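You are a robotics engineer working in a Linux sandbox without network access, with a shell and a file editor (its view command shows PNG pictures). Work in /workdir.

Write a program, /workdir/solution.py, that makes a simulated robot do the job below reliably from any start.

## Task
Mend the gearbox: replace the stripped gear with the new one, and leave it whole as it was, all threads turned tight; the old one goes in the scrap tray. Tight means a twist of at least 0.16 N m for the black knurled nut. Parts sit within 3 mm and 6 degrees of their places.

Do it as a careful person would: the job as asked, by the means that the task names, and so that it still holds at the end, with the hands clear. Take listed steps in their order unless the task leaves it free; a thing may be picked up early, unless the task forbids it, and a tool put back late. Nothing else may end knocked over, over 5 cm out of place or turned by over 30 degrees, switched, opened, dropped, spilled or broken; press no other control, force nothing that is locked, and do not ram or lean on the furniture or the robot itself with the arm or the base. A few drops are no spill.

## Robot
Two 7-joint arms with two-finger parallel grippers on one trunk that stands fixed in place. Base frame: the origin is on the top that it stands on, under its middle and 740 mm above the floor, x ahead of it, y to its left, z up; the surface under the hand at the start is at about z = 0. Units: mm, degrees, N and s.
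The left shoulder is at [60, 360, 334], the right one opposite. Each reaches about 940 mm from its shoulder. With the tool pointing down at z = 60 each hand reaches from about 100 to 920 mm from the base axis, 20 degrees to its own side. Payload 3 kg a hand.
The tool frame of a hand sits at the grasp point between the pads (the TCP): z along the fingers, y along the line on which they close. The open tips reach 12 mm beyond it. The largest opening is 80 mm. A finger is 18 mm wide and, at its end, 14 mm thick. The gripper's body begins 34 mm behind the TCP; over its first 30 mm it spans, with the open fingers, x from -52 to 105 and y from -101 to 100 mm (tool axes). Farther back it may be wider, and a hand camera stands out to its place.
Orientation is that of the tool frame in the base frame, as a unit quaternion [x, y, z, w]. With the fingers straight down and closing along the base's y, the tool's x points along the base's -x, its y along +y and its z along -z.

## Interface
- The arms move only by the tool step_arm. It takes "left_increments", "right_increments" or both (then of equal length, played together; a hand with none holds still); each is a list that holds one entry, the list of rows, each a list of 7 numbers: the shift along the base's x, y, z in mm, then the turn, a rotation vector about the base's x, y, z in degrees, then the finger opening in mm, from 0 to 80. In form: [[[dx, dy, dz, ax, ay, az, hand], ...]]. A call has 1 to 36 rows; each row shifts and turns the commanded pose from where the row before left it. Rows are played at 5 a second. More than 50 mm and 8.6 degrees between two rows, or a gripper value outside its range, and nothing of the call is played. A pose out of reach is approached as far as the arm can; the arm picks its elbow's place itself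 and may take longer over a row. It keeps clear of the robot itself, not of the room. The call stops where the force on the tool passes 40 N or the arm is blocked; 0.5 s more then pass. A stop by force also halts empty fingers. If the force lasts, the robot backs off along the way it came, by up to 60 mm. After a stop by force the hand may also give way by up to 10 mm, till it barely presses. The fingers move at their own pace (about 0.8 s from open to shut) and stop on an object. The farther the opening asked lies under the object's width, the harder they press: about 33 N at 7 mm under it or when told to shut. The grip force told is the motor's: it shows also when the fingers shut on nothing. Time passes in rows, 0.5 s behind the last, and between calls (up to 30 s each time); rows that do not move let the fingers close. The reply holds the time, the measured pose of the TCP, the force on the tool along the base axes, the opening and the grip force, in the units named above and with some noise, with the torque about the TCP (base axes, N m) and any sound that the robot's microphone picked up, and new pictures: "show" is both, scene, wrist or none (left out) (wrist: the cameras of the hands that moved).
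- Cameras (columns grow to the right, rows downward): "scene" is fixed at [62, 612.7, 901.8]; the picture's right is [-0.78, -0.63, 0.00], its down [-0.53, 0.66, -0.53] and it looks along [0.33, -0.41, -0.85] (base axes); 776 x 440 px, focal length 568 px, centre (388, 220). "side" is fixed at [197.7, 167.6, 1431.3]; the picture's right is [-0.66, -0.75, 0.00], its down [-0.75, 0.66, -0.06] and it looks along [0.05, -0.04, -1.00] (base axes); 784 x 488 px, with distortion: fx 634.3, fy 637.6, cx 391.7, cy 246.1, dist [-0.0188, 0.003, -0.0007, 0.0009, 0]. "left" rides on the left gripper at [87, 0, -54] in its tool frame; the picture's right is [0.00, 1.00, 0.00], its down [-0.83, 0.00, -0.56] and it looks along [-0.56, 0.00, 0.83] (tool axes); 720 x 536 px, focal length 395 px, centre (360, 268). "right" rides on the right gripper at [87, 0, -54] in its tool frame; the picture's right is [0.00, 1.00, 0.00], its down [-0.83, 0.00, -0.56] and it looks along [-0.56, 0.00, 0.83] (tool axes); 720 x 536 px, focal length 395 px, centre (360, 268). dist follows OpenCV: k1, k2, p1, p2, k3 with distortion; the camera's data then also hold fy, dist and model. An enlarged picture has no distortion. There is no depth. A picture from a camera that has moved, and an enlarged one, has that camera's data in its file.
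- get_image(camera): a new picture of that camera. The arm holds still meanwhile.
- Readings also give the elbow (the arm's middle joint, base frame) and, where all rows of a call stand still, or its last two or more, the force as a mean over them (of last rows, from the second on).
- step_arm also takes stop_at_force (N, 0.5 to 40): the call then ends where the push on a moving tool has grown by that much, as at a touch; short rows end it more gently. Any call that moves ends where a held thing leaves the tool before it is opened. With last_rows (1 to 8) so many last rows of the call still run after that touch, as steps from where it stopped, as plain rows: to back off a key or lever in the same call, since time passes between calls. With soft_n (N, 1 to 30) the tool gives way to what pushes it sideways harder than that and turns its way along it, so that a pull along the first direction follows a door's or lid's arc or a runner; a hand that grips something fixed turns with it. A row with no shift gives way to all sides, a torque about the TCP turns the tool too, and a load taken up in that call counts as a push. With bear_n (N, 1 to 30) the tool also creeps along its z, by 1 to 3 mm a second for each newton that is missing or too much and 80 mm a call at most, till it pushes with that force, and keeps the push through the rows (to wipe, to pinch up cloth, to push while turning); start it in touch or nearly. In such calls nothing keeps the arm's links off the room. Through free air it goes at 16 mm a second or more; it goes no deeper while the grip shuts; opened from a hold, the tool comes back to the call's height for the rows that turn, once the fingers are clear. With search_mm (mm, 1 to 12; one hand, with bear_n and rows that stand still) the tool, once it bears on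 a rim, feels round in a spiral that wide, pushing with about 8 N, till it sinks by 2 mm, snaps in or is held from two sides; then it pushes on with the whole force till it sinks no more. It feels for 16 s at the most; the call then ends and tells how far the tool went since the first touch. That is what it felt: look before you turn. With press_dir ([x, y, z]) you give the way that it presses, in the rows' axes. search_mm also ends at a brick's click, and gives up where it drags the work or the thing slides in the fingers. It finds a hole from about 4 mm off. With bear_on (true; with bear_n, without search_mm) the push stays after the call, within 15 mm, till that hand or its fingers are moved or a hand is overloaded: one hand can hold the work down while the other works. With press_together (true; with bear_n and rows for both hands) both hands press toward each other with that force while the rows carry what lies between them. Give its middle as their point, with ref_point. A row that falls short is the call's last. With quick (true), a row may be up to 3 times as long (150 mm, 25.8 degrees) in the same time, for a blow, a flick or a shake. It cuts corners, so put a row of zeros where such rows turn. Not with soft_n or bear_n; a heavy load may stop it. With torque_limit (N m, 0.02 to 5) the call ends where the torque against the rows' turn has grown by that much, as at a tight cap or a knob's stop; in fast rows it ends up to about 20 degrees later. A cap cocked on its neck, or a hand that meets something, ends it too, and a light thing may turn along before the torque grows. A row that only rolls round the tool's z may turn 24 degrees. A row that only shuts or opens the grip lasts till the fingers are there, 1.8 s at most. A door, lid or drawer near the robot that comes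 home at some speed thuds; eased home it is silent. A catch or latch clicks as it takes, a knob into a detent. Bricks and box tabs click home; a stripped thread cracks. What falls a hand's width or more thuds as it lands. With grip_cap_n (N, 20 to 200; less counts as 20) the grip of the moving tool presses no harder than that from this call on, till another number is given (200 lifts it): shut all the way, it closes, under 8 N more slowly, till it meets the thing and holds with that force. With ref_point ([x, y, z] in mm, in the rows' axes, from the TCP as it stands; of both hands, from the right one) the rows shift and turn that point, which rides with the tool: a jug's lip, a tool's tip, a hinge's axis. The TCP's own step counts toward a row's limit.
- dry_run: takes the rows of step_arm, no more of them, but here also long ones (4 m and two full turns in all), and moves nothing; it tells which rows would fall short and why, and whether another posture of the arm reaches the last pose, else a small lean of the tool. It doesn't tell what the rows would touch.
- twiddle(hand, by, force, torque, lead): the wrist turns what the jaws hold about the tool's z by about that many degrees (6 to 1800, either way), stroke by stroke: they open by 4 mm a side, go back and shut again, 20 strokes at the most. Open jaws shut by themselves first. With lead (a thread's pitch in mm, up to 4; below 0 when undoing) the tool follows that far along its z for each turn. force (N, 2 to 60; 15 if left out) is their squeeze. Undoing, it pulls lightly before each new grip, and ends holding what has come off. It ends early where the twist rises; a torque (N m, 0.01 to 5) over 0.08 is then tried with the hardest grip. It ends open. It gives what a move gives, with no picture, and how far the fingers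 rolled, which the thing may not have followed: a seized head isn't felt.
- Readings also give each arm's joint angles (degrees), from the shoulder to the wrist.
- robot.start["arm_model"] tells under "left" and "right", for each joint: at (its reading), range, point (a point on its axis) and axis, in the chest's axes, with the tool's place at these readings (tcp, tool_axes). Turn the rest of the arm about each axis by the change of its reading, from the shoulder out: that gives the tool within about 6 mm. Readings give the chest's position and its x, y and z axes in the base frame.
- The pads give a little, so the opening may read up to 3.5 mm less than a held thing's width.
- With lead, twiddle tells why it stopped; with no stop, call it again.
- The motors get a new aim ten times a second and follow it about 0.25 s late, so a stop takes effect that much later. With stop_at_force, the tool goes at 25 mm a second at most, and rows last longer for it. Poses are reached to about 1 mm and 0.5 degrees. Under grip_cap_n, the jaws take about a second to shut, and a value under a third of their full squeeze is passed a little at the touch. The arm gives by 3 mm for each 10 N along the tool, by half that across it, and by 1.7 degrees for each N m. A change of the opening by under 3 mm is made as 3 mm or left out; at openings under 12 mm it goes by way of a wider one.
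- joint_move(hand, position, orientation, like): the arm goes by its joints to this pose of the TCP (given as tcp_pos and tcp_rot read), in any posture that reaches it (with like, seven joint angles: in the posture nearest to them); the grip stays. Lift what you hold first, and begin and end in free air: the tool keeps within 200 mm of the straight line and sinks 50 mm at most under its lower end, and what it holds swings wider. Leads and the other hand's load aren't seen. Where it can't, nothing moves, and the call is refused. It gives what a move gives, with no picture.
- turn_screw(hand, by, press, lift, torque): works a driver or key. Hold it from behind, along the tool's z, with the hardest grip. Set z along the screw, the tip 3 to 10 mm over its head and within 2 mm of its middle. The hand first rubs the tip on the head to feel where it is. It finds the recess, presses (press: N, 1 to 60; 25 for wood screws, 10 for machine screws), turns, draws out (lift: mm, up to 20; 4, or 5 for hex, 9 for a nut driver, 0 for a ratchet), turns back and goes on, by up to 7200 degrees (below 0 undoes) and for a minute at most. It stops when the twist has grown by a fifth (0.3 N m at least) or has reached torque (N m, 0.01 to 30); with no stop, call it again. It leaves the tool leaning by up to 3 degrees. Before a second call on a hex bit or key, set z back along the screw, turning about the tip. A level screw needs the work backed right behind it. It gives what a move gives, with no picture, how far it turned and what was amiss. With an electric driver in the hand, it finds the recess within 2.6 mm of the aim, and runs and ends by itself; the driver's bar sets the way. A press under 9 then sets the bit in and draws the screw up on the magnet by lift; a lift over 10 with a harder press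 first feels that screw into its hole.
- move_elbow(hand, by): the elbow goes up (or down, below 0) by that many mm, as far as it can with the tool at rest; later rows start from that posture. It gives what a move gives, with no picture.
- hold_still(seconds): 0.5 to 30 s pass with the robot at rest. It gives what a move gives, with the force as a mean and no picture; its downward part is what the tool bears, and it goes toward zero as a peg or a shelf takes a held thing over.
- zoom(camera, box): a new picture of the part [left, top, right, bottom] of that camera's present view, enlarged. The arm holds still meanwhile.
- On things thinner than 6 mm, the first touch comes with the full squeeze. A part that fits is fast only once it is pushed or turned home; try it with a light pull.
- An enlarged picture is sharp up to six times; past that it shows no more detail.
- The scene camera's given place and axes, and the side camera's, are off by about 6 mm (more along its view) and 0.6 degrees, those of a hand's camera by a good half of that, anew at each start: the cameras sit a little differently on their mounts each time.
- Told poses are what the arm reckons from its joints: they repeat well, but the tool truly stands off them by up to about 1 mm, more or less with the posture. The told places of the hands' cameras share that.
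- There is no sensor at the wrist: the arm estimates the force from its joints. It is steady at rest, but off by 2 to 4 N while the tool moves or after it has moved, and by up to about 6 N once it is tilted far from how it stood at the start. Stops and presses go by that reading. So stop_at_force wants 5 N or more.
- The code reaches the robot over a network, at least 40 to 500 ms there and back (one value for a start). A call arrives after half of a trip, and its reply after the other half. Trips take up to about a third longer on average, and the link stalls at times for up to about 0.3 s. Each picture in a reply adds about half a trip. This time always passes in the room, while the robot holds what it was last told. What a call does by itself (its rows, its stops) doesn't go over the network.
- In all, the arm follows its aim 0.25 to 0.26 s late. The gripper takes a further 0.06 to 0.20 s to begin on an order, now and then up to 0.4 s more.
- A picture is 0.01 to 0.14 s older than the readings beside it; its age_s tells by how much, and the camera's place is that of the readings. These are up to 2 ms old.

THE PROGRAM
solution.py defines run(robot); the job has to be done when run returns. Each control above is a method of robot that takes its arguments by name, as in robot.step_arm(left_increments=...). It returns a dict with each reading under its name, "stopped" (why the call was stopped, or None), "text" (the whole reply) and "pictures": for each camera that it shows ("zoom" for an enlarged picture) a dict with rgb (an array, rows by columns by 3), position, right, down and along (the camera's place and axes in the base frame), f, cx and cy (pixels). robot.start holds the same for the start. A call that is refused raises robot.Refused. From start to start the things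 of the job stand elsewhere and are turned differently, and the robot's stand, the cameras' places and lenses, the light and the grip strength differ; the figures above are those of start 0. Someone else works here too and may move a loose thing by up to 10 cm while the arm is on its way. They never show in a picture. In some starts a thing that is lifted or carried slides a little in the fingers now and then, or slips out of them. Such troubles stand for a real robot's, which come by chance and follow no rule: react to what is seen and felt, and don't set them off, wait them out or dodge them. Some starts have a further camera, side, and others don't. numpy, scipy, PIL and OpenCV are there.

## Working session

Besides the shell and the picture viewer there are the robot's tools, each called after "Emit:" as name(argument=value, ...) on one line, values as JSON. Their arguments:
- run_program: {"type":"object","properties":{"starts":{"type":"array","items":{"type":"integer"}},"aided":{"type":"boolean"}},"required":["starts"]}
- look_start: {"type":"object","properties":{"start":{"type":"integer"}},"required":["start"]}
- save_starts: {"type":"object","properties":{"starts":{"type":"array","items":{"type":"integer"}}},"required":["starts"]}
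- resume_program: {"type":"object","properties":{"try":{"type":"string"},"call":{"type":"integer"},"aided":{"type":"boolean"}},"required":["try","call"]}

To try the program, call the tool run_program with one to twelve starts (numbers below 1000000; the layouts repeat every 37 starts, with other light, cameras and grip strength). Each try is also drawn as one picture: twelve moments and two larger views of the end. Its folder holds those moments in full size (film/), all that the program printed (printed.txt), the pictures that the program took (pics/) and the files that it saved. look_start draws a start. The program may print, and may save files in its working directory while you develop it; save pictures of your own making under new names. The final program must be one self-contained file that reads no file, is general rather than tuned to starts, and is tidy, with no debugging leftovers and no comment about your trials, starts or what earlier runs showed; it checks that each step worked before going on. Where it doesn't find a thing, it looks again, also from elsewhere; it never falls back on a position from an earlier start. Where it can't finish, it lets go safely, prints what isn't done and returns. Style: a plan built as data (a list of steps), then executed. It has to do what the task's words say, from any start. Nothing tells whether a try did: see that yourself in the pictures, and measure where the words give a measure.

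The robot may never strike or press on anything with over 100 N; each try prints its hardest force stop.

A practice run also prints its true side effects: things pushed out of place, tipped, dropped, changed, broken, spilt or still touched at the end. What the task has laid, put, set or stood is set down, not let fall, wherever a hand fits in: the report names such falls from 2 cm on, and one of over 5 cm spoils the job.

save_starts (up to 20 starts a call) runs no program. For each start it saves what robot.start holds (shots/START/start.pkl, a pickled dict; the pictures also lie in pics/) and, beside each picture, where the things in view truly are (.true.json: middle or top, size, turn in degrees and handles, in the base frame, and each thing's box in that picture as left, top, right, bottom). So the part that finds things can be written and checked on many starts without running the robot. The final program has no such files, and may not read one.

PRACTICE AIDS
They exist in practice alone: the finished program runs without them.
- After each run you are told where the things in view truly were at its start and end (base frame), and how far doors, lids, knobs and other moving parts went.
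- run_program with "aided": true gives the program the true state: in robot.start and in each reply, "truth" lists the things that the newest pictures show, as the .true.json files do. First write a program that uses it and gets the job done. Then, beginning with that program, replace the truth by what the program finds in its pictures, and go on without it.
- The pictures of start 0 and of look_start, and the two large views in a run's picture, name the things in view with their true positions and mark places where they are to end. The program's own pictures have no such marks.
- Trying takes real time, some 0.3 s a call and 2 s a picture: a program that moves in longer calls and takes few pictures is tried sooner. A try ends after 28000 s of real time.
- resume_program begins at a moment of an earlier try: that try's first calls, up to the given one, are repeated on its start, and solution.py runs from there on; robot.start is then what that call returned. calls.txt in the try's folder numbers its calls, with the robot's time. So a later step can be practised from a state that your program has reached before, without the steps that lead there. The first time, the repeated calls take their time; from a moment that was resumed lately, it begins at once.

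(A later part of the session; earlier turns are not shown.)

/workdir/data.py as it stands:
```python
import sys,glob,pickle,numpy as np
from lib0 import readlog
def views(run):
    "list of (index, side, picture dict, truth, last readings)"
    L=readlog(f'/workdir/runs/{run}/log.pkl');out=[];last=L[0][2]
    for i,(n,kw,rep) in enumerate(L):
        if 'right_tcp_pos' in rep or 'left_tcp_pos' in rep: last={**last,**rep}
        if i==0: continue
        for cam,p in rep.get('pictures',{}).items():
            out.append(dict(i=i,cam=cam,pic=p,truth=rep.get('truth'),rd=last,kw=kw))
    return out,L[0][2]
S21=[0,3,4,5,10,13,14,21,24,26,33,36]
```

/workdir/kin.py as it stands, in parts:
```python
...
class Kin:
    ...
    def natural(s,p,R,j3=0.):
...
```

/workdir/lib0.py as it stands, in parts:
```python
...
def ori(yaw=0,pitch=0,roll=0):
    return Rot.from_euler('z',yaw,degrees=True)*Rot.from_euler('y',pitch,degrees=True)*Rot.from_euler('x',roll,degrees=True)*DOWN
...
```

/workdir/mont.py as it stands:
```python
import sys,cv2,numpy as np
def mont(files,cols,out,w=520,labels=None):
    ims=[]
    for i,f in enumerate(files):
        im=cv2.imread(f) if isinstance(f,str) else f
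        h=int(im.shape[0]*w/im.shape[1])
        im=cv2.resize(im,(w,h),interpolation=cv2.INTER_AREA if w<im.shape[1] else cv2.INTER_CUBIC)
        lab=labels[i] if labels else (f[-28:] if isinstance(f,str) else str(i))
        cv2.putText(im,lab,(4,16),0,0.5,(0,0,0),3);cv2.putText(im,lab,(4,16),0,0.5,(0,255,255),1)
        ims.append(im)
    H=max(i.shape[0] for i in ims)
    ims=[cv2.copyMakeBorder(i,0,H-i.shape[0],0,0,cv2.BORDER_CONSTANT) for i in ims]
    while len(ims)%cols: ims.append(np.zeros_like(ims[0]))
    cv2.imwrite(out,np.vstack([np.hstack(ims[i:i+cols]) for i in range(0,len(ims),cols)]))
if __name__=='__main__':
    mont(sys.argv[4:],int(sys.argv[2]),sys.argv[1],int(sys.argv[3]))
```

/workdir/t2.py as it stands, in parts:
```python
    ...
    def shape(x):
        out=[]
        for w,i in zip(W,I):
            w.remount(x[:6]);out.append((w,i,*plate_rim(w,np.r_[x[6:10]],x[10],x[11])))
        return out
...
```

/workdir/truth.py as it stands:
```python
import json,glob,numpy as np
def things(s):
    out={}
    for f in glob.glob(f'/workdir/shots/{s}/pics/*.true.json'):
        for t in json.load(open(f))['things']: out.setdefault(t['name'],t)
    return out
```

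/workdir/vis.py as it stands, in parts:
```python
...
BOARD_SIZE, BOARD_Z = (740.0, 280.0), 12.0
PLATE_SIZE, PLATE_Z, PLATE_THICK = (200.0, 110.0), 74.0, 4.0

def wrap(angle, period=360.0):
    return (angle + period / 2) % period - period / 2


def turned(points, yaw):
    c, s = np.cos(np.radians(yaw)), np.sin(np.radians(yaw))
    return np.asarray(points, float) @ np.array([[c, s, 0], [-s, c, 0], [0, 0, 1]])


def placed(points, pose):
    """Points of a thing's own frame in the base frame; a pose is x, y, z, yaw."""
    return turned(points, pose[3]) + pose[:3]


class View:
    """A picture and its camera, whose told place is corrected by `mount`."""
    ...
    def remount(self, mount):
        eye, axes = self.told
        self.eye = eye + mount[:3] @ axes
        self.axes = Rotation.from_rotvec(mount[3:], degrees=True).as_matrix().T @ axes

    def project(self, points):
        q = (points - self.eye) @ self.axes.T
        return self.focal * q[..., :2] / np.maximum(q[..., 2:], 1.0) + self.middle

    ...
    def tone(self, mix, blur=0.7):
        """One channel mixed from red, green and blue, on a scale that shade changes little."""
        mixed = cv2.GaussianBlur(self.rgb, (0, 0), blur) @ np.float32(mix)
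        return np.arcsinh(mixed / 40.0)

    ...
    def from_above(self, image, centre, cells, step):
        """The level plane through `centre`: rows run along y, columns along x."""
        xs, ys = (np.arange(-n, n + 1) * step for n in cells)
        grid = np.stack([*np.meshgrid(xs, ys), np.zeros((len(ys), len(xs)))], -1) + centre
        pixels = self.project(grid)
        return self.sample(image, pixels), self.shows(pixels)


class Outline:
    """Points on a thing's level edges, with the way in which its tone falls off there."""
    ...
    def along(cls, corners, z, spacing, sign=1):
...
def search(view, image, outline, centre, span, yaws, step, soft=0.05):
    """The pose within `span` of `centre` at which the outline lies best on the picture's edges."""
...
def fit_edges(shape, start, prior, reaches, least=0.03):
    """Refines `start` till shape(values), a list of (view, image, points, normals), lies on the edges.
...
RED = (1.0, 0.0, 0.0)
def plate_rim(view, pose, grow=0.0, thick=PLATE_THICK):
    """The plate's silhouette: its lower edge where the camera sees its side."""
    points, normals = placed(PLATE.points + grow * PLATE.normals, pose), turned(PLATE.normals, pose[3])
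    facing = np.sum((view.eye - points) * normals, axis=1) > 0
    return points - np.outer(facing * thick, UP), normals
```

```bash
cd /workdir && cat > t3.py <<'E'
from data import *
from vis import *
from mont import mont
np.set_printoptions(precision=2,suppress=True,linewidth=170)
# calibrate start 1 from run 010
V,st=views('010_start1')
print([(v['i'],v['cam'],np.round(v['rd']['right_tcp_pos']).astype(int).tolist()) for v in V][:14])
cal=pickle.load(open('v/cal.pkl','rb'))
ims=[];lab=[]
def rect(v,c,half,step=.1):
    im,_=v.from_above(v.rgb,np.array(c,float),(int(half/step),)*2,step)
    im=im[::-1,:,::-1];im=(255*((im-im.min())/(im.max()-im.min()))**.8).astype(np.uint8).copy()
    n=im.shape[0]//2
    for k in range(-int(half),int(half)+1):
        cv2.line(im,(int(n+k/step),n-(8 if k%5==0 else 3)),(int(n+k/step),n+(8 if k%5==0 else 3)),(0,0,255),1)
    return im
s=10;V,st=views(f'021_start{s}');x=cal[s];T={t['name']:t for t in V[0]['truth']}
v=View(V[6]['pic'],x[:6]);ims.append(rect(v,placed([83,0,140],x[6:10]),16,.05));ims.append(rect(v,placed([45,0,134],x[6:10]),16,.05))
s=4;V,st=views(f'021_start{s}');x=cal[s];T={t['name']:t for t in V[0]['truth']};print(T['new gear'])
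v=View(V[6]['pic'],x[:6]);ims.append(rect(v,[*T['new gear']['centre'][:2],20],30));ims.append(rect(v,[*T['new gear']['centre'][:2],30],16,.05))
v=View(V[4]['pic'],x[:6]);ims.append(rect(v,placed([0,0,124],x[6:10]),110,.3))
v=View(V[2]['pic'],x[:6]);ims.append(rect(v,placed([0,0,124],x[6:10]),110,.3))
mont(ims,3,'v/a.png',600)
E
python3 t3.py
```

```text
[(2, 'right', [330, 0, 430]), (3, 'right', [307, 28, 230]), (4, 'right', [308, 28, 190]), (5, 'right', [308, 27, 189]), (6, 'right', [308, 27, 230]), (7, 'right', [308, 27, 230]), (8, 'right', [308, 27, 190]), (9, 'right', [308, 27, 189]), (40, 'right', [329, 107, 145]), (47, 'right', [330, 107, 147]), (54, 'right', [330, 107, 150]), (56, 'right', [331, 106, 165]), (63, 'right', [340, -180, 70])]
{'name': 'new gear', 'centre': [222.0, 41.0, 21.0], 'size': [47.0, 48.0, 18.0], 'yaw': 137.0, 'tilt': 0, 'foot_top_z': [12.0, 30.0]}
```

View /workdir/v/a.png

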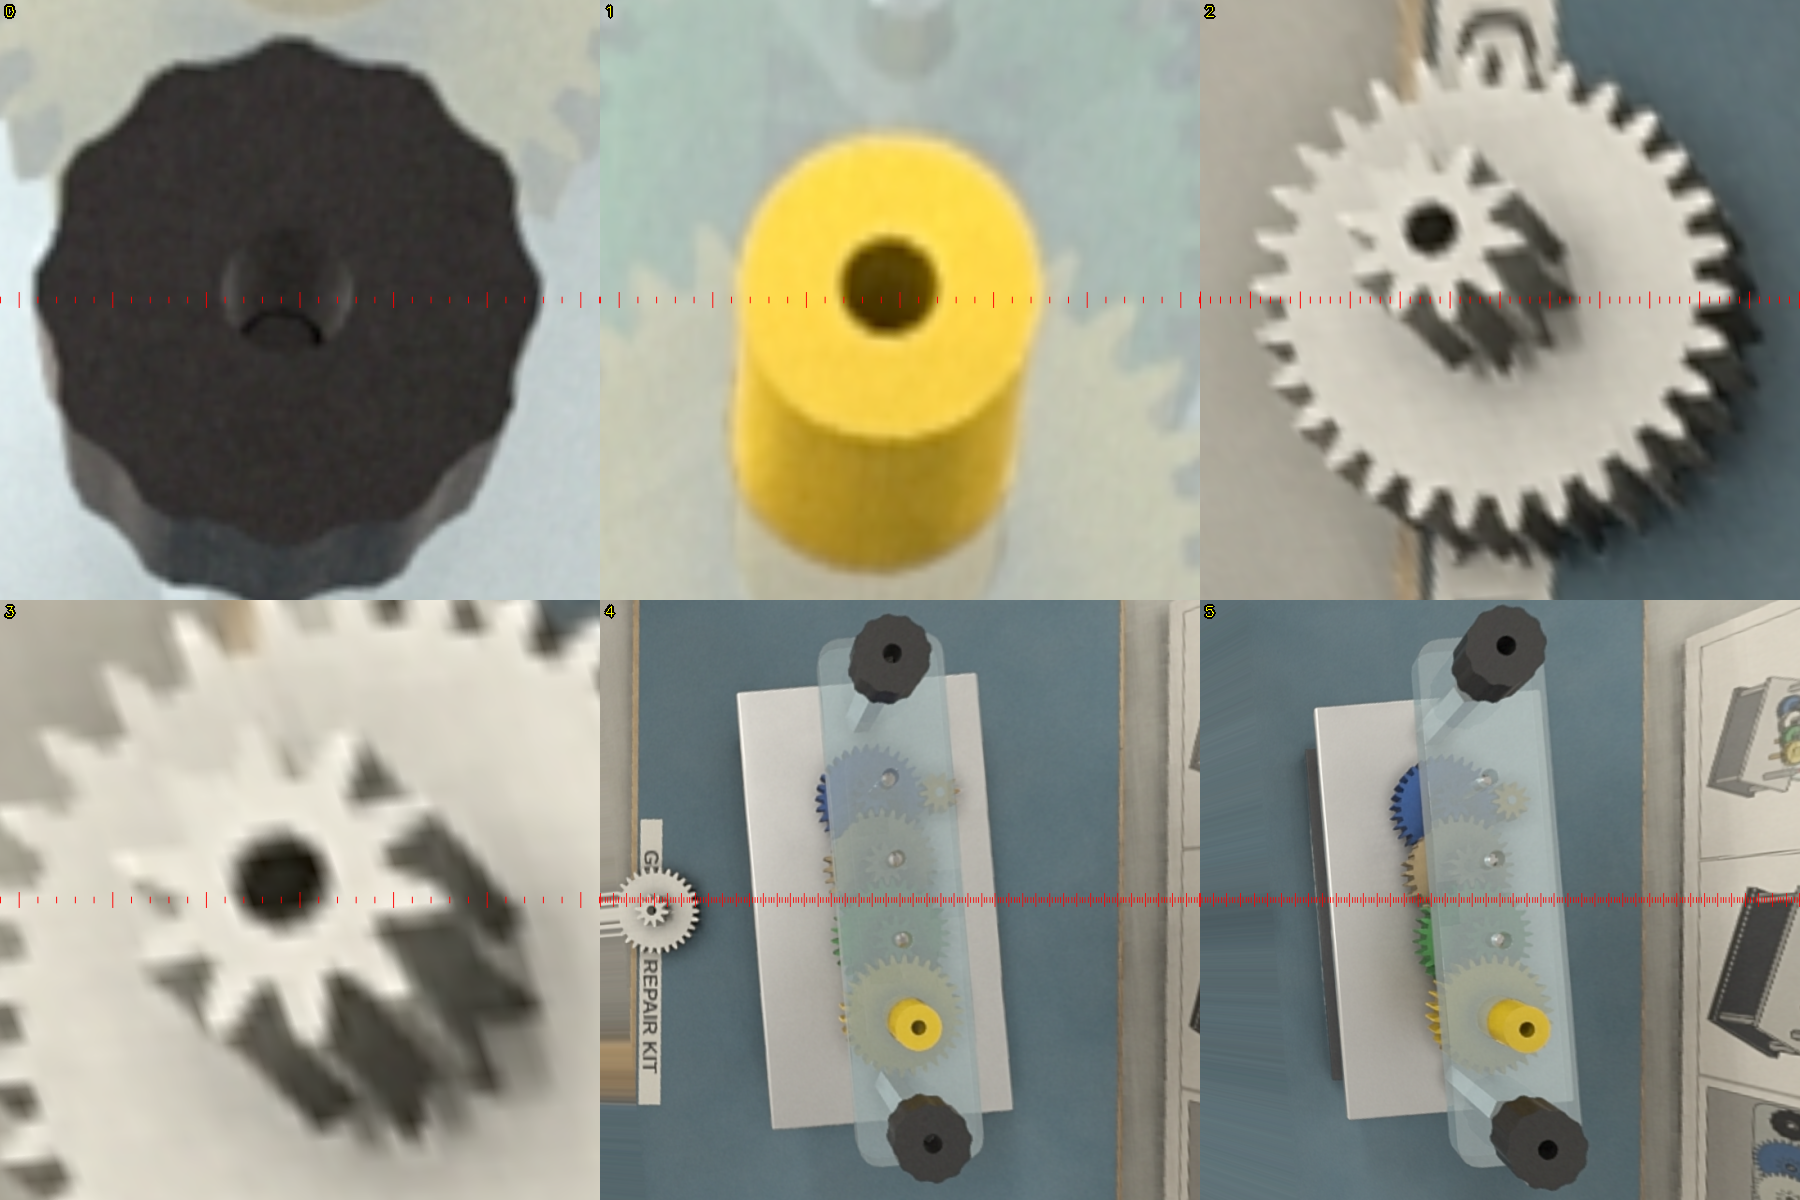

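```bash
cd /workdir && cat >> vis.py <<'E'


def ring(radius, z, sign=1, spacing=0.7):
    angle = np.linspace(0, 2 * np.pi, 120, endpoint=False)
    return Outline.along(radius * np.c_[np.cos(angle), np.sin(angle)], z, spacing, sign)


def toothed(count, profile, z, sign=1, spacing=0.7):
    """`profile` lists one side of a tooth from tip to root as (part of the pitch, radius)."""
    tooth = [(-part, radius) for part, radius in profile[::-1]] + list(profile)
    angle, radius = np.array([((k + part) * 2 * np.pi / count, r) for k in range(count) for part, r in tooth]).T
    return Outline.along(radius[:, None] * np.c_[np.cos(angle), np.sin(angle)], z, spacing, sign)
E
cat > t4.py <<'E'
from data import *
from vis import *
np.set_printoptions(precision=1,suppress=True,linewidth=200)
cal=pickle.load(open('v/cal.pkl','rb'))
HUB=ring(8,134)+ring(2.7,134,-1)
for s in S21:
    V,st=views(f'021_start{s}');x=cal[s];o=[]
    for q in V[1:]:
        w=View(q['pic'],x[:6]);i=w.tone((.7,.5,-1))
        p0=np.r_[placed([45,0,0],x[6:10]),0]
        y,m=fit_edges(lambda y:[(w,i,placed(HUB.points,np.r_[y,0,0]),HUB.normals)],p0[:2],np.array([5,5]),[5,3,2])
        o.append(turned(np.r_[y-p0[:2],0],-x[9])[:2])
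    print(s,V[1]['cam'],*o)
E
python3 t4.py
```

```text
0 right [0.5 0. ] [ 0.1 -0.1] [0.5 0.3] [0.  0.6] [-0.4 -0.3] [-0.1 -0.1] [0.1 0.1] [-0.2 -0.2]
3 right [-0.5  0.1] [0.1 0.8] [ 0.4 -0.7] [0.2 0.8] [-1.  0.] [-1.3 -0. ] [1.3 0. ] [-0.6 -0. ]
4 right [-0.5 -0.2] [0.3 0.5] [ 0.5 -0.2] [0.1 0.7] [-0.5 -0. ] [-0.6 -0.1] [0.4 0.2] [-0.3 -0.1]
5 right [0.3 0.2] [ 0.6 -0.2] [0.2 0. ] [0.2 0.3] [-0.1  0.4]
10 right [-0.6 -0.4] [-0.3  0.6] [1.1 0.1] [-0.1  1. ] [-0.5 -0.3] [-0.9 -0.4] [1.5 0.6] [-0.6 -0.4]
13 left [ 1.4 -0.1] [ 0.7 -0.2] [0.8 0.3] [ 0.6 -0.7] [0.6 0.2] [ 2.2 -0. ] [-0.8  0.2] [0.9 0.5]
14 left [0.7 0.1] [ 0.4 -0.7] [0.2 0.8] [ 0.5 -0.5] [ 0.6 -0.1] [1.2 0.2] [-0.7 -0.1] [1.  0.4]
21 right [-0.9 -0.1] [0.4 0.4] [-0.  -0.8] [0.2 0.6] [-0.6  0.2] [-0.9  0.1] [ 1.1 -0.3] [-1.1  0.1]
24 left [0.7 0.1] [ 0.5 -0.4] [0.5 0.5] [ 0.3 -0.2] [0.7 0.2] [1.8 0.1] [-0.4  0.2] [0.8 0.2]
26 left [0.9 0.2] [ 0.4 -0.4] [-0.   0.4] [ 0.2 -0.4] [1. 0.] [1.1 0.4] [-0.5 -0.5] [0.7 0.1]
33 left [ 0.9 -0.4] [ 0.4 -0.7] [0.5 0.3] [ 0.4 -0.9] [ 1.3 -0.1]
36 right [0.2 0.3] [0.2 0.9] [ 0.4 -0.9] [0.5 0.8] [-1.2 -0.2] [-1.2 -0.2] [ 1.  -0.1] [-0.9 -0.4]
```

```bash
cd /workdir && cat > t4.py <<'E'
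from data import *
from vis import *
np.set_printoptions(precision=2,suppress=True,linewidth=200)
cal=pickle.load(open('v/cal.pkl','rb'))
HUB=ring(8,134,spacing=1)+ring(2.7,134,-1)
NUT=toothed(12,[(0.08,13.5),(0.3,12.75),(0.49,12.5)],140,-1,1.)
def clear(w,pts,pose):
    at=pts+(w.eye-pts)*((120-pts[:,2])/(w.eye[2]-pts[:,2]))[:,None]
    l=turned(at-pose[:3],-pose[3]);return (np.abs(l[:,0])>104)|(np.abs(l[:,1])>31)
X=[]
for s in S21:
    V,st=views(f'021_start{s}');x=cal[s];T={t['name']:t for t in V[0]['truth']};g=T['gearbox frame']
    W=[View(q['pic'],x[:6]) for q in V[1:]];I=[(w.tone(RED),w.tone((.7,.5,-1)),w.tone((.33,.33,.33))) for w in W]
    K=[clear(w,plate_rim(w,x[6:10])[0],x[6:10]) for w in W]
    K2=[[np.sum((w.eye-placed(NUT.points+[d,0,0],x[6:10]))*turned(NUT.normals,x[9]),1)>0 for d in(-83,83)] for w in W]
    def shape(x):
        out=[];pose=np.r_[x[6:8],0,x[9]]
        for w,i,k,k2 in zip(W,I,K,K2):
            w.remount(x[:6]);p,n=plate_rim(w,np.r_[x[6:10]],x[10],x[11]);out.append((w,i[0],p[k],n[k]))
            out.append((w,i[1],placed(HUB.points+[45+x[12],x[13],0],pose),turned(HUB.normals,x[9])))
            for d,kk,j in zip((-83,83),k2,(15,17)): out.append((w,i[2],placed(NUT.points[kk]+[d+x[j],x[j+1],x[14]],pose),turned(NUT.normals[kk],x[9])))
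        return out
    x,m=fit_edges(shape,np.r_[x[:10],0,2,np.zeros(7)],np.array([6,6,9,1,1,1,20,20,3,5,1,3]+[2]*7),[5,3,2,2])
    print(s,x[:6],x[6:10]-[*g['centre'][:2],0,g['yaw']],x[10:12],x[12:14],x[14],x[15:],'med %.2f'%np.median(np.concatenate(m)[np.concatenate(m)<2]))
    X.append(x)
print(np.mean(X,0)[8:],np.std(X,0)[8:])
E
python3 t4.py
```

```text
0 [ 0.17 -0.27  5.34  0.08 -0.07  0.35] [-0.43  0.58 -0.39 -0.02] [-0.11  4.67] [-0.09  0.03] -0.19305142797423644 [-0.47  0.13 -0.09 -0.03] med 0.34
3 [-0.41  0.39  9.49  0.23 -0.09 -0.31] [-0.55  0.41 -1.37  0.06] [0.01 1.08] [-0.18 -0.02] -0.1616599491824531 [ 0.1  -0.13 -0.38 -0.01] med 0.29
4 [ 0.21  0.39  2.46 -0.21 -0.16 -0.09] [-0.45 -0.21 -0.77 -0.26] [-0.06  1.52] [-0.    0.03] -0.10895090731487278 [-0.11  0.01 -0.04 -0.03] med 0.30
5 [ 1.49  2.67  1.75  0.32 -0.41  0.32] [-0.13 -0.27 -0.99  0.03] [-0.44  3.49] [-0.1   0.07] -0.24733480889712275 [ 0.44  0.23 -0.45  0.09] med 0.37
10 [ 3.41  3.04 -4.47 -0.03 -0.01 -0.11] [-1.74  0.9  -1.   -0.13] [0.04 2.12] [-0.11  0.06] -0.4405342186124569 [ 0.05  0.04 -0.06  0.03] med 0.38
13 [-1.85 -2.51 -7.13  0.06  0.46 -0.05] [-0.45 -0.31 -1.13 -0.07] [0.33 1.65] [ 0.17 -0.04] -0.45981211678550127 [-0.07 -0.19  0.19  0.03] med 0.34
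14 [-0.21  1.49 10.73 -0.06 -0.21 -0.48] [ 0.23 -0.87 -0.76 -0.28] [-0.05  0.23] [-0.04 -0.08] -0.2363020287187859 [ 0.14 -0.06 -0.1   0.05] med 0.32
21 [ 2.36 -2.67 -6.92  0.57  0.41  0.28] [-0.21  0.12 -1.07  0.02] [-0.17  1.59] [-0.09 -0.08] -0.366934768486485 [ 0.3  -0.06 -0.32 -0.08] med 0.31
24 [ 0.22 -1.1   0.73 -0.07  0.07  0.44] [-1.06  0.53 -0.79  0.23] [-0.14 -0.04] [0.01 0.06] -0.10266923947638186 [ 0.24 -0.01 -0.08  0.09] med 0.32
26 [4.39 1.51 0.88 0.02 0.05 0.2 ] [-0.26 -0.05 -0.62 -0.24] [-0.06  0.2 ] [-0.14 -0.1 ] -0.28505024857639616 [-0.09 -0.03 -0.21 -0.1 ] med 0.31
33 [-0.08  2.32  1.2   0.41  0.03 -0.15] [ 0.15  0.64 -1.23  0.53] [0.33 0.34] [-0.03 -0.27] -0.4532235402376046 [-0.22 -0.24 -0.19 -0.29] med 0.27
36 [-2.42 -0.52 -2.38  0.21  0.31 -0.06] [-0.05  0.95 -0.89  0.  ] [-0.07  2.14] [ 0.06 -0.  ] -0.34619448402708125 [ 0.21  0.05 -0.11 -0.07] med 0.34
[ -0.92 -92.18  -0.03   1.58  -0.05  -0.03  -0.28   0.04  -0.02  -0.15  -0.03] [ 0.26 22.15  0.2   1.35  0.09  0.09  0.12  0.24  0.12  0.16  0.1 ]
```

```bash
cd /workdir && sed -i 's/PLATE_SIZE, PLATE_Z, PLATE_THICK = (200.0, 110.0), 74.0, 4.0/PLATE_SIZE, PLATE_Z, PLATE_THICK = (200.0, 110.0), 73.0, 1.5/' vis.py && cat > t5.py <<'E'
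from data import *
from vis import *
from mont import mont
np.set_printoptions(precision=2,suppress=True,linewidth=200)
HUB=ring(8,134,spacing=1)+ring(2.7,134,-1)
def clear(w,pts,pose):
    at=pts+(w.eye-pts)*((120-pts[:,2])/(w.eye[2]-pts[:,2]))[:,None]
    l=turned(at-pose[:3],-pose[3]);return (np.abs(l[:,0])>104)|(np.abs(l[:,1])>31)
def calib(pics,pp):
    W=[View(p) for p in pics];I=[(w.tone(RED),w.tone((.7,.5,-1))) for w in W]
    x=np.r_[np.zeros(6),pp[[0,1,3]]]
    for reaches,hub in (([20,10,5],False),([5,3,2,2],True)):
        P=lambda x:np.r_[x[6:8],0,x[8]]
        K=[clear(w,plate_rim(w,P(x))[0],P(x)) for w in W]
        def shape(x):
            out=[];pose=P(x)
            for w,i,k in zip(W,I,K):
                w.remount(x[:6]);p,n=plate_rim(w,pose);out.append((w,i[0],p[k],n[k]))
                if hub: out.append((w,i[1],placed(HUB.points+[45,0,0],pose),turned(HUB.normals,x[8])))
            return out
        x,m=fit_edges(shape,x,np.array([6,6,9,1,1,1,20,20,5]),reaches)
    return x
if __name__=='__main__':
    cal={}
    for s in S21:
        V,st=views(f'021_start{s}');g={t['name']:t for t in V[0]['truth']}['gearbox frame'];pp=np.array([g['centre'][0]+3,g['centre'][1]-3,0,g['yaw']+1])
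        a=calib([q['pic'] for q in V[1:]],pp);b=calib([V[k]['pic'] for k in(1,2,3,5,6) if k<len(V)],pp)
        print(s,a,b-a);cal[s]=a
    V,st=views('010_start1');cal[1]=calib([q['pic'] for q in V[1:8]],np.array([307,27,0,-105.]));print(cal[1])
    pickle.dump(cal,open('v/cal.pkl','wb'))
E
python3 t5.py
cat > t6.py <<'E'
from data import *
from vis import *
from mont import mont
np.set_printoptions(precision=2,suppress=True,linewidth=200)
cal=pickle.load(open('v/cal.pkl','rb'))
def WH(a=.12,b=.25,c=.36,r=20.6): return toothed(30,[(a,24),(b,22.5),(c,r)],8)
def PI(a=.10,b=.22,c=.3,r=5.6): return toothed(10,[(a,9),(b,7.5),(c,r)],18)
def fit(w,i,O,c,span,yaws):
    sc,p=search(w,i,O,np.array(c,float),span,yaws,.5)
    y,m=fit_edges(lambda y:[(w,i,placed(O.points,np.r_[y[:2],p[2],y[2]]),turned(O.normals,y[2]))],p[[0,1,3]],np.array([3,3,5]),[2,1.5])
    return np.r_[y[:2],p[2],y[2]],sc,np.mean(m[0]<1)
ims=[]
def show(w,O,p):
    uv=w.project(placed(O.points,p));lo=np.maximum(uv.min(0).astype(int)-10,0);hi=uv.max(0).astype(int)+10
    k=600/max(hi-lo);im=w.rgb[lo[1]:hi[1],lo[0]:hi[0],::-1];im=(255*(im/im.max())**.7).astype(np.uint8);im=cv2.resize(im,None,fx=k,fy=k,interpolation=cv2.INTER_CUBIC)
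    for q in (uv-lo+.5)*k-.5: cv2.circle(im,tuple(int(round(t)) for t in q),1,(0,0,255),-1)
    ims.append(im)
for s,k in[(4,6),(4,4),(10,1),(21,1),(36,1)]:
    V,st=views(f'021_start{s}');g={t['name']:t for t in V[0]['truth']}['new gear'];w=View(V[k]['pic'],cal[s][:6]);i=w.tone(RED)
    a=fit(w,i,WH(),[*g['centre'][:2],12],4,np.arange(0,12,1.5));b=fit(w,i,PI()+ring(2.7,18,-1),a[0][:3],2,np.arange(0,36,3))
    print(s,a[0][:2]-g['centre'][:2],wrap(a[0][3]-g['yaw'],12),a[1:],b[0][:2]-a[0][:2],wrap(b[0][3]-g['yaw'],36),b[1:])
V,st=views('013_start1');V={v['i']:v for v in V}
for k,name,mix in[(50,'green gear',(-.3,1.3,-1)),(50,'new gear',RED),(67,'stripped gear',(0,1,0)),(33,'yellow output gear',(.7,.5,-1)),(43,'green gear',(-.3,1.3,-1)),(60,'stripped gear',(.7,.5,-.5))]:
    g={t['name']:t for t in V[k]['truth']}[name];w=View(V[k]['pic'],cal[1][:6]);i=w.tone(mix)
    a=fit(w,i,WH(),[*g['centre'][:2],g['foot_top_z'][0]],4,np.arange(0,12,1.5));O=PI()+ring(2.7,18,-1) if name[0]!='y' else ring(8,30)+ring(2.7,30,-1)
    b=fit(w,i,O,a[0][:3],2,np.arange(0,36,3))
    print(name,a[0][:2]-g['centre'][:2],wrap(a[0][3]-g['yaw'],12),a[1:],b[0][:2]-a[0][:2],wrap(b[0][3]-g['yaw'],36),b[1:])
    W_=WH();show(w,Outline(turned(W_.points,a[0][3]),W_.normals)+Outline(turned(O.points,b[0][3]),O.normals),np.r_[a[0][:3],0])
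mont(ims,3,'v/a.png',600)
E
python3 t6.py
```

```text
0 [  0.23   0.05   5.75   0.17  -0.09   0.33 376.57 104.63 -70.02] [ 0.25 -0.18  0.14 -0.08 -0.13  0.28  0.18  0.18 -0.3 ]
3 [ -0.38   0.31   9.21   0.18  -0.09  -0.33 392.45 172.46 -87.93] [ 0.14  0.02  0.09  0.01 -0.06  0.1   0.08  0.12 -0.11]
4 [  0.28   0.49   2.51  -0.18  -0.17  -0.11 331.54  45.76 -85.25] [ 0.13  0.03  0.07  0.01 -0.05  0.08  0.05  0.06 -0.09]
5 [  1.74   2.74   0.57   0.29  -0.49   0.38 325.93 -30.24 -50.04] [-0.23 -0.59 -0.32 -0.21  0.09 -0.1  -0.09 -0.07  0.12]
10 [  3.92   3.3   -4.27   0.03  -0.11  -0.13 271.26  21.91 -94.16] [ 0.3   0.08  0.09 -0.02 -0.01 -0.16 -0.24  0.14  0.13]
13 [  -1.9    -2.12   -6.17    0.15    0.47   -0.06  314.56 -100.26 -120.06] [-0.27 -0.09 -0.15 -0.04  0.06  0.04 -0.09 -0.03 -0.05]
14 [  -0.14    1.46   10.61   -0.04   -0.22   -0.53  330.26   24.14 -109.24] [ 0.1   0.13 -0.02  0.05 -0.02  0.04 -0.02  0.05 -0.08]
21 [  2.34  -2.78  -7.56   0.53   0.41   0.28 303.8  106.13 -87.99] [-3.97  2.62  2.16 -0.28  0.05  0.08  3.87 -3.64 -0.03]
24 [   0.21   -1.13    0.37   -0.06    0.07    0.43  337.94 -101.49 -137.77] [-0.04 -0.09 -0.07  0.    0.04 -0.08  0.07 -0.08  0.05]
26 [  4.64   1.3    0.74   0.01  -0.     0.19 308.75 -59.03 -73.28] [-0.11  0.05  0.1   0.04  0.06 -0.18  0.11  0.05  0.18]
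33 [  0.13   2.39   1.96   0.45   0.    -0.23 369.19 -69.29 -95.45] [ 0.01  0.07 -0.05  0.02 -0.01  0.02 -0.02  0.01 -0.03]
36 [ -2.37  -0.36  -2.42   0.24   0.3   -0.07 253.94 101.94 -95.01] [-0.46  0.19  0.02  0.03  0.17 -0.26 -0.21  0.11  0.33]
[   1.35    0.42    0.98    0.04   -0.11    0.11  309.6    27.52 -106.8 ]
4 [-0.5   0.48] -5.849338780497121 (0.6814175844192505, np.float64(0.975669099756691)) [-0.05  0.01] 0.3788786382440037 (0.5586297512054443, np.float64(0.8209876543209876))
4 [-0.6   0.64] -5.777720977399525 (0.6165300011634827, np.float64(0.8223844282238443)) [-0.02  0.06] 0.12977258489158316 (0.633819043636322, np.float64(0.9814814814814815))
10 [-1.63  0.17] -5.610542782357019 (0.2641180455684662, np.float64(0.5401459854014599)) [-2.22  3.65] 12.96427356381227 (0.003940674941986799, np.float64(0.14814814814814814))
21 [ 0.26 -0.11] -5.646739249074656 (0.47894954681396484, np.float64(0.7445255474452555)) [ 0.01 -0.03] -0.12056652182849348 (0.41166695952415466, np.float64(0.6172839506172839))
36 [0.29 0.6 ] 5.523823191265606 (0.4948008358478546, np.float64(0.8856447688564477)) [ 0.13 -0.25] -0.4902665050050956 (0.31954729557037354, np.float64(0.49382716049382713))
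green gear [0.94 0.82] 5.962201556015373 (0.7242462635040283, np.float64(0.9683698296836983)) [-0.02  0.06] 0.06821297073345534 (0.41101276874542236, np.float64(0.6358024691358025))
new gear [0.7  1.45] 5.547335283288319 (0.745073676109314, np.float64(0.9172749391727494)) [ 0.01 -0.01] -0.3898679023067473 (0.735421895980835, np.float64(0.9320987654320988))
stripped gear [ 1.11 -0.05] 5.310683931401499 (0.6506365537643433, np.float64(0.8272506082725061)) [ 0.05 -0.04] -0.808647488066697 (0.5645716190338135, np.float64(0.7777777777777778))
yellow output gear [0.91 0.87] 5.56831858882984 (0.6637181043624878, np.float64(0.8442822384428224)) [0.06 0.2 ] -16.01719149350741 (0.8066388964653015, np.float64(0.9166666666666666))
green gear [0.46 0.46] 5.761679764605859 (0.38910141587257385, np.float64(0.46228710462287104)) [-0.02  0.27] -0.6735741243932551 (0.3608112931251526, np.float64(0.48148148148148145))
stripped gear [1.1  0.62] 5.39698333975187 (0.2586408853530884, np.float64(0.3746958637469586)) [-0.1  -0.15] -0.5182489862848172 (0.30657869577407837, np.float64(0.6481481481481481))
```

View /workdir/v/a.png

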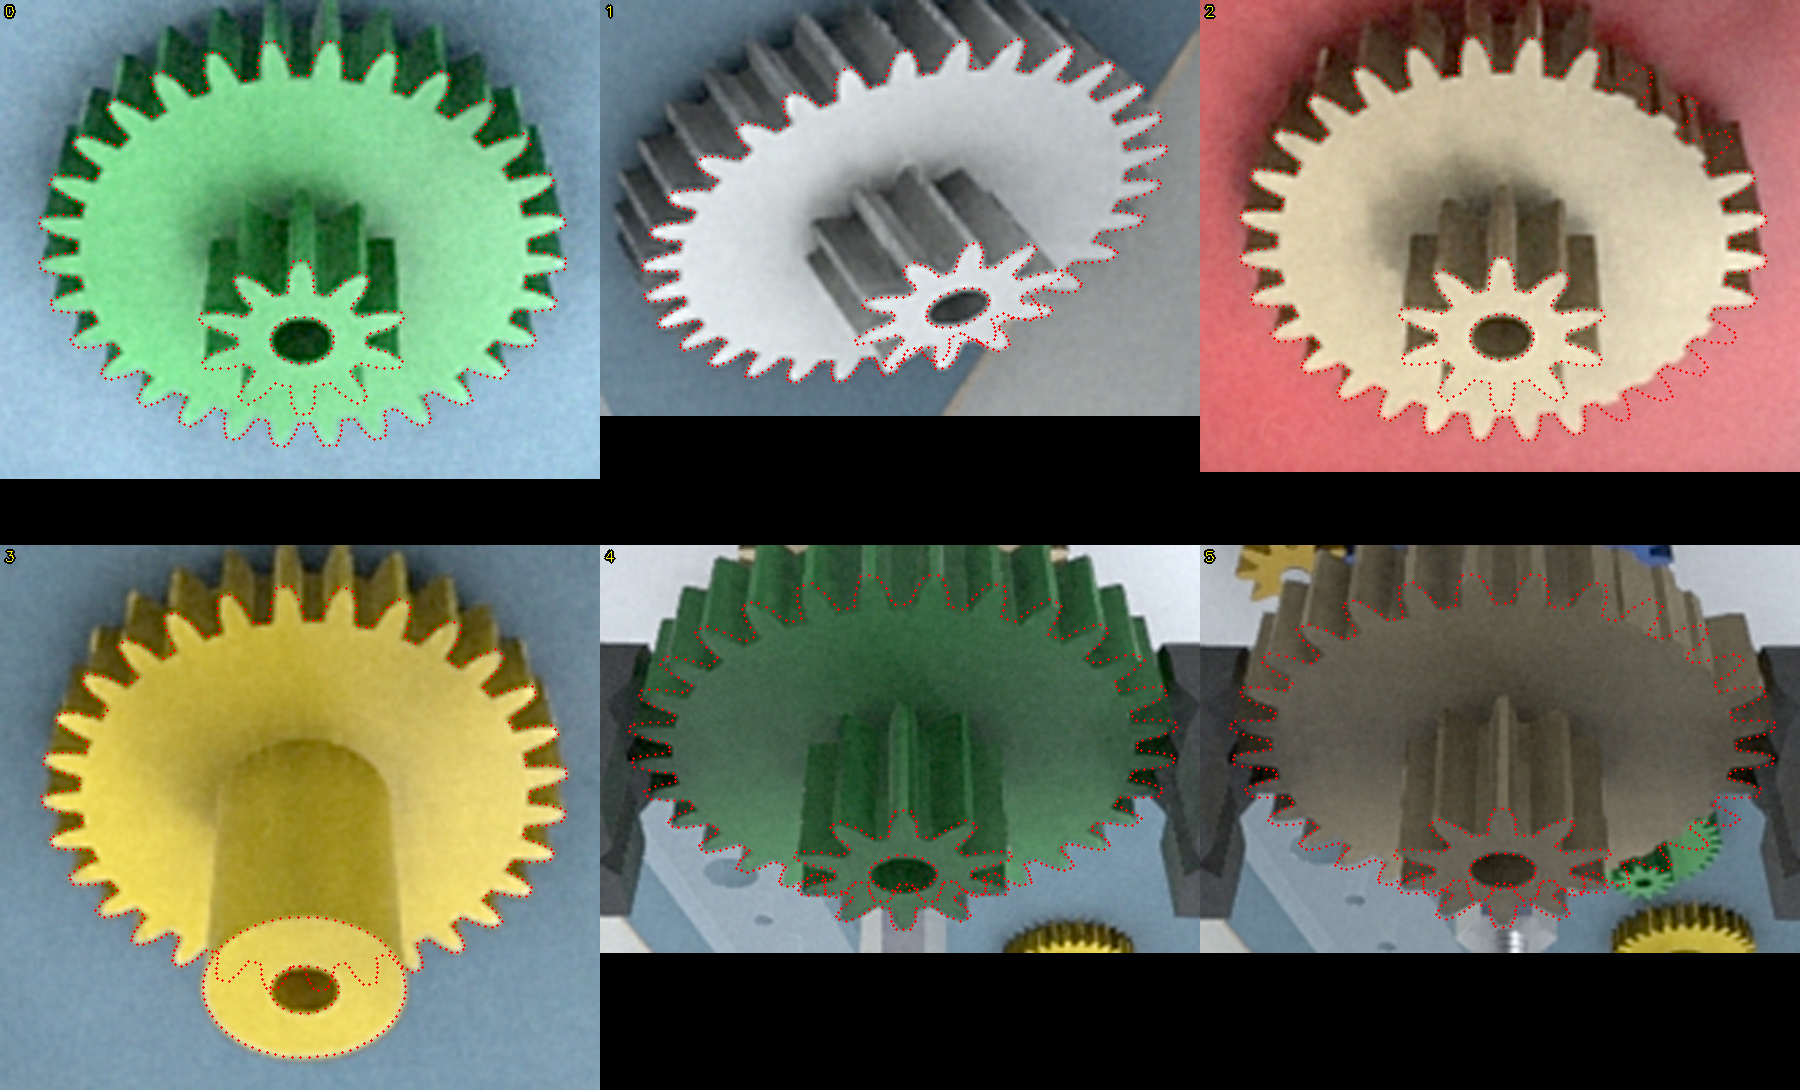

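```bash
cd /workdir
python3 - <<'E'
from truth import *
import numpy as np
from vis import turned
for s in range(37):
    T=things(s)
    if 'new gear' not in T or 'gearbox frame' not in T: print(s,'-',list(T));continue
    g=T['gearbox frame'];n=np.array(T['new gear']['centre']);c=np.array(g['centre']);l=turned(n-c,-g['yaw'])
    u=turned([83,0,0],g['yaw']);near=lambda y:min(np.hypot(*((c+k*u)[:2]-[60,y])) for k in(1,-1))
    w='L' if near(360)>near(-360) else 'R';b=T.get('gearbox repair kit board')
    sh=[(k,t) for k,t in T.items() if 'shirt' in k]
    o=''
    if b:
        o='board y %d'%b['centre'][1]
        for k,t in sh:
            e=abs(np.cos(np.radians(t['yaw'])))*t['size'][1]/2+abs(np.sin(np.radians(t['yaw'])))*t['size'][0]/2
            o+=' shirt gap %.0f'%(t['centre'][1]-e-b['centre'][1]-370)
    print(s,w,'%.0f'%max(near(360),near(-360)),'box',c[:2],g['yaw'],'gear in box frame',l[:2].round(),'rL %.0f rR %.0f'%(np.hypot(*(n[:2]-[60,360])),np.hypot(*(n[:2]-[60,-360]))),o[:50])
E
grep -n "def stroke" -A22 runs/012_start1/solution.py | head -50; grep -n "def undo" -A22 runs/012_start1/solution.py | head -40
```

```text
0 R 518 box [377. 104.] -70.0 gear in box frame [-338.  -20.] rL 190 rR 796 board y 150Traceback (most recent call last):
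  File "<stdin>", line 15, in <module>
KeyError: 'yaw'
```

```bash
cd /workdir && python3 - <<'E'
from truth import *
import numpy as np
from vis import turned
print([(k,t) for k,t in things(0).items() if 'shirt' in k])
for s in range(37):
    T=things(s)
    if 'new gear' not in T or 'gearbox frame' not in T: print(s,'-');continue
    g=T['gearbox frame'];n=np.array(T['new gear']['centre']);c=np.array(g['centre']);l=turned(n-c,-g['yaw'])
    u=turned([83,0,0],g['yaw']);near=lambda y:min(np.hypot(*((c+k*u)[:2]-[60,y])) for k in(1,-1))
    w='L' if near(360)>near(-360) else 'R';b=T.get('gearbox repair kit board')
    o=''
    if b:
        for k,t in T.items():
            if 'shirt' in k: o+=' %.0f'%(t['centre'][1]-t['size'][1]/2-b['centre'][1]-370)
    print(s,w,'%.0f'%max(near(360),near(-360)),c[:2],g['yaw'],'rel',l[:2].round(),'rL %.0f rR %.0f'%(np.hypot(*(n[:2]-[60,360])),np.hypot(*(n[:2]-[60,-360]))),o[:30])
E
cat runs/012_start1/solution.py | head -60
```

```text
[]
0 R 518 [377. 104.] -70.0 rel [-338.  -20.] rL 190 rR 796 
import sys;sys.path.insert(0,'/workdir')
from lib0 import *
def run(robot):
    robot=Log(robot);T0=time.time()
    A=Arm(robot,'right')
    c=np.array([307.3,27.6,0.]);a=-105.4;u=np.array([np.cos(np.radians(a)),np.sin(np.radians(a)),0])
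    P=lambda x,z:c+u*x+[0,0,z]
    R=ori(a+180);RP=ori(90);Z=np.array([0,0,1.])
    def park(xy,z,op,name):
        A.go(A.cp*[1,1,0]+190*Z);A.go([*xy,190],RP);A.go([*xy,z+8])
        A.go([*xy,z-4],step=2,stop_at_force=5,free=False);A.say('down '+name)
        A.grip(op);A.say('open');A.go([*xy,70]);A.truth([name],'right');A.go([*xy,190])
    y0=a+120
    A.go(P(83,170),ori(y0),45);A.go(P(83,141));A.say('at');A.grip(0)
    z0=lambda g:[[0,0,0,0,0,0,g]]
    for i in range(13):
        rows=[]
        if i: rows=z0(34)*3+[[0,0,8,0,0,0,34]]+[[0,0,0,0,0,-210/9,34]]*9+[[0,0,-8,0,0,0,34]]+z0(34)+z0(0)*4
        A.rows(rows+[[0,0,210/9/360,0,0,210/9,0]]*9);A.say('turn')
        if i>9:
            A.rows([[0,0,0.8,0,0,0,0]]*2+[[0,0,0,0,0,0,0]]*2);A.say('pull');A.truth(['nut'],'right')
            if i>10:break
            A.rows([[0,0,-1.6,0,0,0,0]])
    A.g=0;A.go(A.cp+[0,0,15],step=2,stop_at_force=7);A.say('up')
    if A.last['stopped']:return
    A.sync();A.truth(['nut','frame'],'right');park((400,-160),29,45,'nut');print('real',time.time()-T0)
    A.go(P(0,180),R,62);A.truth(['frame','cover'],'right');A.go(P(0,125));A.grip(0,show='wrist');A.say('cover')
    for i in range(4):
        A.go(A.cp+5*Z,step=2,free=False,stop_at_force=10);A.say('lift')
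        if A.last['stopped']:return
    A.truth(['cover'],'right');park((420,280),25,62,'cover')
    for x,z,xy,zp,op,name in[(45,131,(330,330),39,35,'yellow'),(15,107,(330,260),25,62,'green'),(-15,98,(403,-270),29,62,'stripped')]:
        A.go(P(x,180),R,op);A.truth(['frame',name],'right');A.go(P(x,z),stop_at_force=8);A.say('at');A.grip(0,show='wrist');A.say(name)
        for i in range(4):
            A.go(A.cp+10*Z,step=2,free=False,stop_at_force=10);A.say('lift')
            if A.last['stopped']:return
        A.truth([name],'right');park(xy,zp,op,name)
    A.go(P(-15,180),R);A.truth(None,'right');print('real',time.time()-T0)Traceback (most recent call last):
  File "<stdin>", line 14, in <module>
KeyError: 'size'
```

```bash
cd /workdir && python3 - <<'E'
from truth import *
import numpy as np
from vis import turned
print([(k,t) for k,t in things(1).items() if 'shirt' in k])
for s in range(37):
    T=things(s)
    if 'new gear' not in T or 'gearbox frame' not in T: print(s,'-');continue
    g=T['gearbox frame'];n=np.array(T['new gear']['centre']);c=np.array(g['centre']);l=turned(n-c,-g['yaw'])
    u=turned([83,0,0],g['yaw']);near=lambda y:min(np.hypot(*((c+k*u)[:2]-[60,y])) for k in(1,-1))
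    w='L' if near(360)>near(-360) else 'R';b=T.get('gearbox repair kit board')
    print(s,w,'%.0f'%max(near(360),near(-360)),c[:2],g['yaw'],'rel',l[:2].round(),'rL %.0f rR %.0f'%(np.hypot(*(n[:2]-[60,360])),np.hypot(*(n[:2]-[60,-360]))))
E
```

```text
[('teal t-shirt', {'name': 'teal t-shirt', 'centre': [323.0, 527.0, 45.0], 'corners': [[176.0, 525.0, 1.0], [332.0, 425.0, 90.0], [429.0, 555.0, 1.0], [324.0, 686.0, 2.0]], 'top_z': 133.0, 'own_corners': [[333.0, 521.0, 55.0], [339.0, 612.0, 1.0], [344.0, 543.0, 1.0], [203.0, 565.0, 1.0]], 'lies_open': 0.13, 'neck': [288.0, 543.0, 4.0], 'box': [489, 477, 579, 496]})]
0 R 518 [377. 104.] -70.0 rel [-338.  -20.] rL 190 rR 796
1 R 381 [308.  27.] -106.0 rel [-224. -147.] rL 185 rR 665
2 R 493 [353.  57.] -51.0 rel [-232.   54.] rL 209 rR 659
3 R 561 [393. 172.] -88.0 rel [ 190. -164.] rL 422 rR 379
4 R 427 [332.  46.] -85.0 rel [  -5. -110.] rL 358 rR 432
5 R 416 [326. -30.] -50.0 rel [-309.  126.] rL 179 rR 668
6 R 463 [367.  56.] -81.0 rel [-213.  -82.] rL 220 rR 644
7 R 413 [352.  38.] -114.0 rel [-132. -186.] rL 216 rR 620
8 L 478 [384. -78.] -87.0 rel [-144. -112.] rL 363 rR 467
9 L 377 [303.  13.] -106.0 rel [-251. -119.] rL 211 rR 677
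10 R 363 [273.  21.] -94.0 rel [-157.  -12.] rL 279 rR 578
11 L 418 [332. -61.] -61.0 rel [-344.   69.] rL 187 rR 654
12 L 420 [327. -66.] -55.0 rel [-192.   49.] rL 311 rR 518
13 L 488 [ 315. -100.] -120.0 rel [-264. -197.] rL 254 rR 625
14 L 392 [330.  25.] -109.0 rel [-281. -193.] rL 179 rR 735
15 R 429 [366.  34.] -98.0 rel [-171. -166.] rL 213 rR 609
16 L 397 [308. -36.] -87.0 rel [-354.  -54.] rL 182 rR 698
17 R 508 [364. 119.] -81.0 rel [-127. -119.] rL 214 rR 609
18 R 511 [363. 135.] -91.0 rel [  41. -107.] rL 328 rR 496
19 L 438 [348. -72.] -68.0 rel [-365.   21.] rL 191 rR 657
20 R 462 [338. 100.] -98.0 rel [ -17. -121.] rL 277 rR 520
21 R 456 [304. 106.] -88.0 rel [-191.    5.] rL 250 rR 700
22 R 382 [315.  12.] -94.0 rel [-306.  -83.] rL 197 rR 710
23 R 471 [348.  86.] -82.0 rel [  20. -112.] rL 358 rR 449
24 L 530 [ 339. -102.] -138.0 rel [-135. -321.] rL 212 rR 610
25 R 466 [349.  78.] -82.0 rel [-144.  -97.] rL 231 rR 593
26 L 407 [309. -59.] -73.0 rel [-278.    9.] rL 232 rR 596
27 R 414 [338.  50.] -114.0 rel [-137. -181.] rL 201 rR 632
28 L 460 [344. -14.] -131.0 rel [-148. -270.] rL 196 rR 659
29 R 392 [324.  31.] -109.0 rel [-276. -138.] rL 224 rR 732
30 R 474 [411.  37.] -87.0 rel [-158. -180.] rL 239 rR 569
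31 L 378 [306. -22.] -78.0 rel [-244.  -28.] rL 225 rR 595
32 R 507 [362. 139.] -100.0 rel [ -19. -137.] rL 246 rR 568
33 L 471 [369. -70.] -96.0 rel [-333. -173.] rL 190 rR 662
34 R 480 [374.  93.] -96.0 rel [  -7. -142.] rL 301 rR 506
35 R 535 [386. 145.] -88.0 rel [ -68. -163.] rL 222 rR 589
36 R 422 [254. 101.] -95.0 rel [-265.  -28.] rL 189 rR 751
```

```bash
cd /workdir && python3 - <<'E'
from lib0 import *
st=pickle.load(open('shots/0/start.pkl','rb'))
K=Kin(st,'left');print(K.rng.tolist(), st['arm_model']['left']['axis'][0], st['arm_model']['left']['point'][:2])
for r in (179,230,280):
  for pitch in (20,30,40):
    for dy in (0,40):
        o=[]
        for d in (0,100,200):
            R=ori(-30+dy,pitch);p=np.array([60+r*np.cos(np.radians(-30)),360+r*np.sin(np.radians(-30)),35])+R.apply([0,0,-d])
            q,e=K.natural(p,R);o.append(str(q[1:6].round().astype(int))+('' if e<1 else '!'))
        print(r,pitch,dy,*o)
for r in (300,340,400,500,600,700,760):
    print(r,*[K.natural(np.array([60+r,360,z]),ori(0))[0][[1,3,5]].round() for z in(25,210,420)])
E
```

```text
[[-164.0, 164.0], [-99.0, 99.0], [-164.0, 164.0], [6.0, 174.0], [-164.0, 164.0], [-33.0, 179.0], [-209.0, 119.0]] [0.0, 0.0, -1.0] [[60.0, 360.0, 0.0], [60.0, 360.0, 0.0]]
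179 20 0 [  3   0 179   0  18] [-23   0 176   0  47] [-33   0 165   0  68]
179 20 40 [  3   0 178  46  19] [-26   0 179  13  46] [-38   0 169   8  68]
179 30 0 [  6   0 173   0  31] [-11   0 166   0  55] [-17   0 155   0  72]
179 30 40 [  5   0 174  34  31] [-14   0 170  15  53] [-21   0 159  10  71]
179 40 0 [ 11   0 166   0  43] [  0   0 157   0  63] [ -2   0 144   0  78]
179 40 40 [ 10   0 168  28  42] [ -2   0 161  15  60] [ -6   0 149  11  76]
230 20 0 [  6   0 171   0  23] [-13   0 167   0  46] [-23   0 157   0  66]
230 20 40 [  6   0 171  36  22] [-16   0 170  14  44] [-27   0 161  10  64]
230 30 0 [ 10   0 164   0  36] [ -3   0 157   0  56] [ -8   0 146   0  73]
230 30 40 [  9   0 166  30  34] [ -6   0 161  16  53] [-12   0 151  12  70]
230 40 0 [ 15   0 157   0  48] [  7   0 148   0  66] [  5   0 134   0  81]
230 40 40 [ 14   0 160  27  46] [  4   0 152  17  62] [  1   0 140  12  78]
280 20 0 [ 10   0 162   0  27] [ -5   0 158   0  47] [-14   0 148   0  65]
280 20 40 [ 10   0 163  30  25] [ -8   0 161  15  45] [-17   0 153  10  63]
280 30 0 [ 14   0 156   0  40] [  4   0 148   0  58] [  0   0 136   0  74]
280 30 40 [ 13   0 158  27  38] [  1   0 152  17  55] [ -5   0 142  12  71]
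280 40 0 [ 19   0 148   0  53] [ 13   0 138   0  69] [ 13   0 124   0  84]
280 40 40 [ 17   0 152  26  50] [ 10   0 143  17  65] [  8   0 131  14  80]
300 [ 14. 170.  -4.] [-34. 171.  43.] [-48. 147.  81.]
340 [ 16. 164.   1.] [-25. 165.  41.] [-40. 143.  78.]
400 [ 20. 153.   7.] [-14. 154.  40.] [-29. 134.  74.]
500 [ 28. 135.  17.] [  2. 136.  42.] [-11. 118.  73.]
600 [ 38. 114.  28.] [ 17. 115.  48.] [ 7. 97. 76.]
700 [51. 88. 41.] [33. 89. 58.] [28. 66. 86.]
760 [63. 65. 52.] [47. 67. 67.] [ 54.  22. 104.]
```

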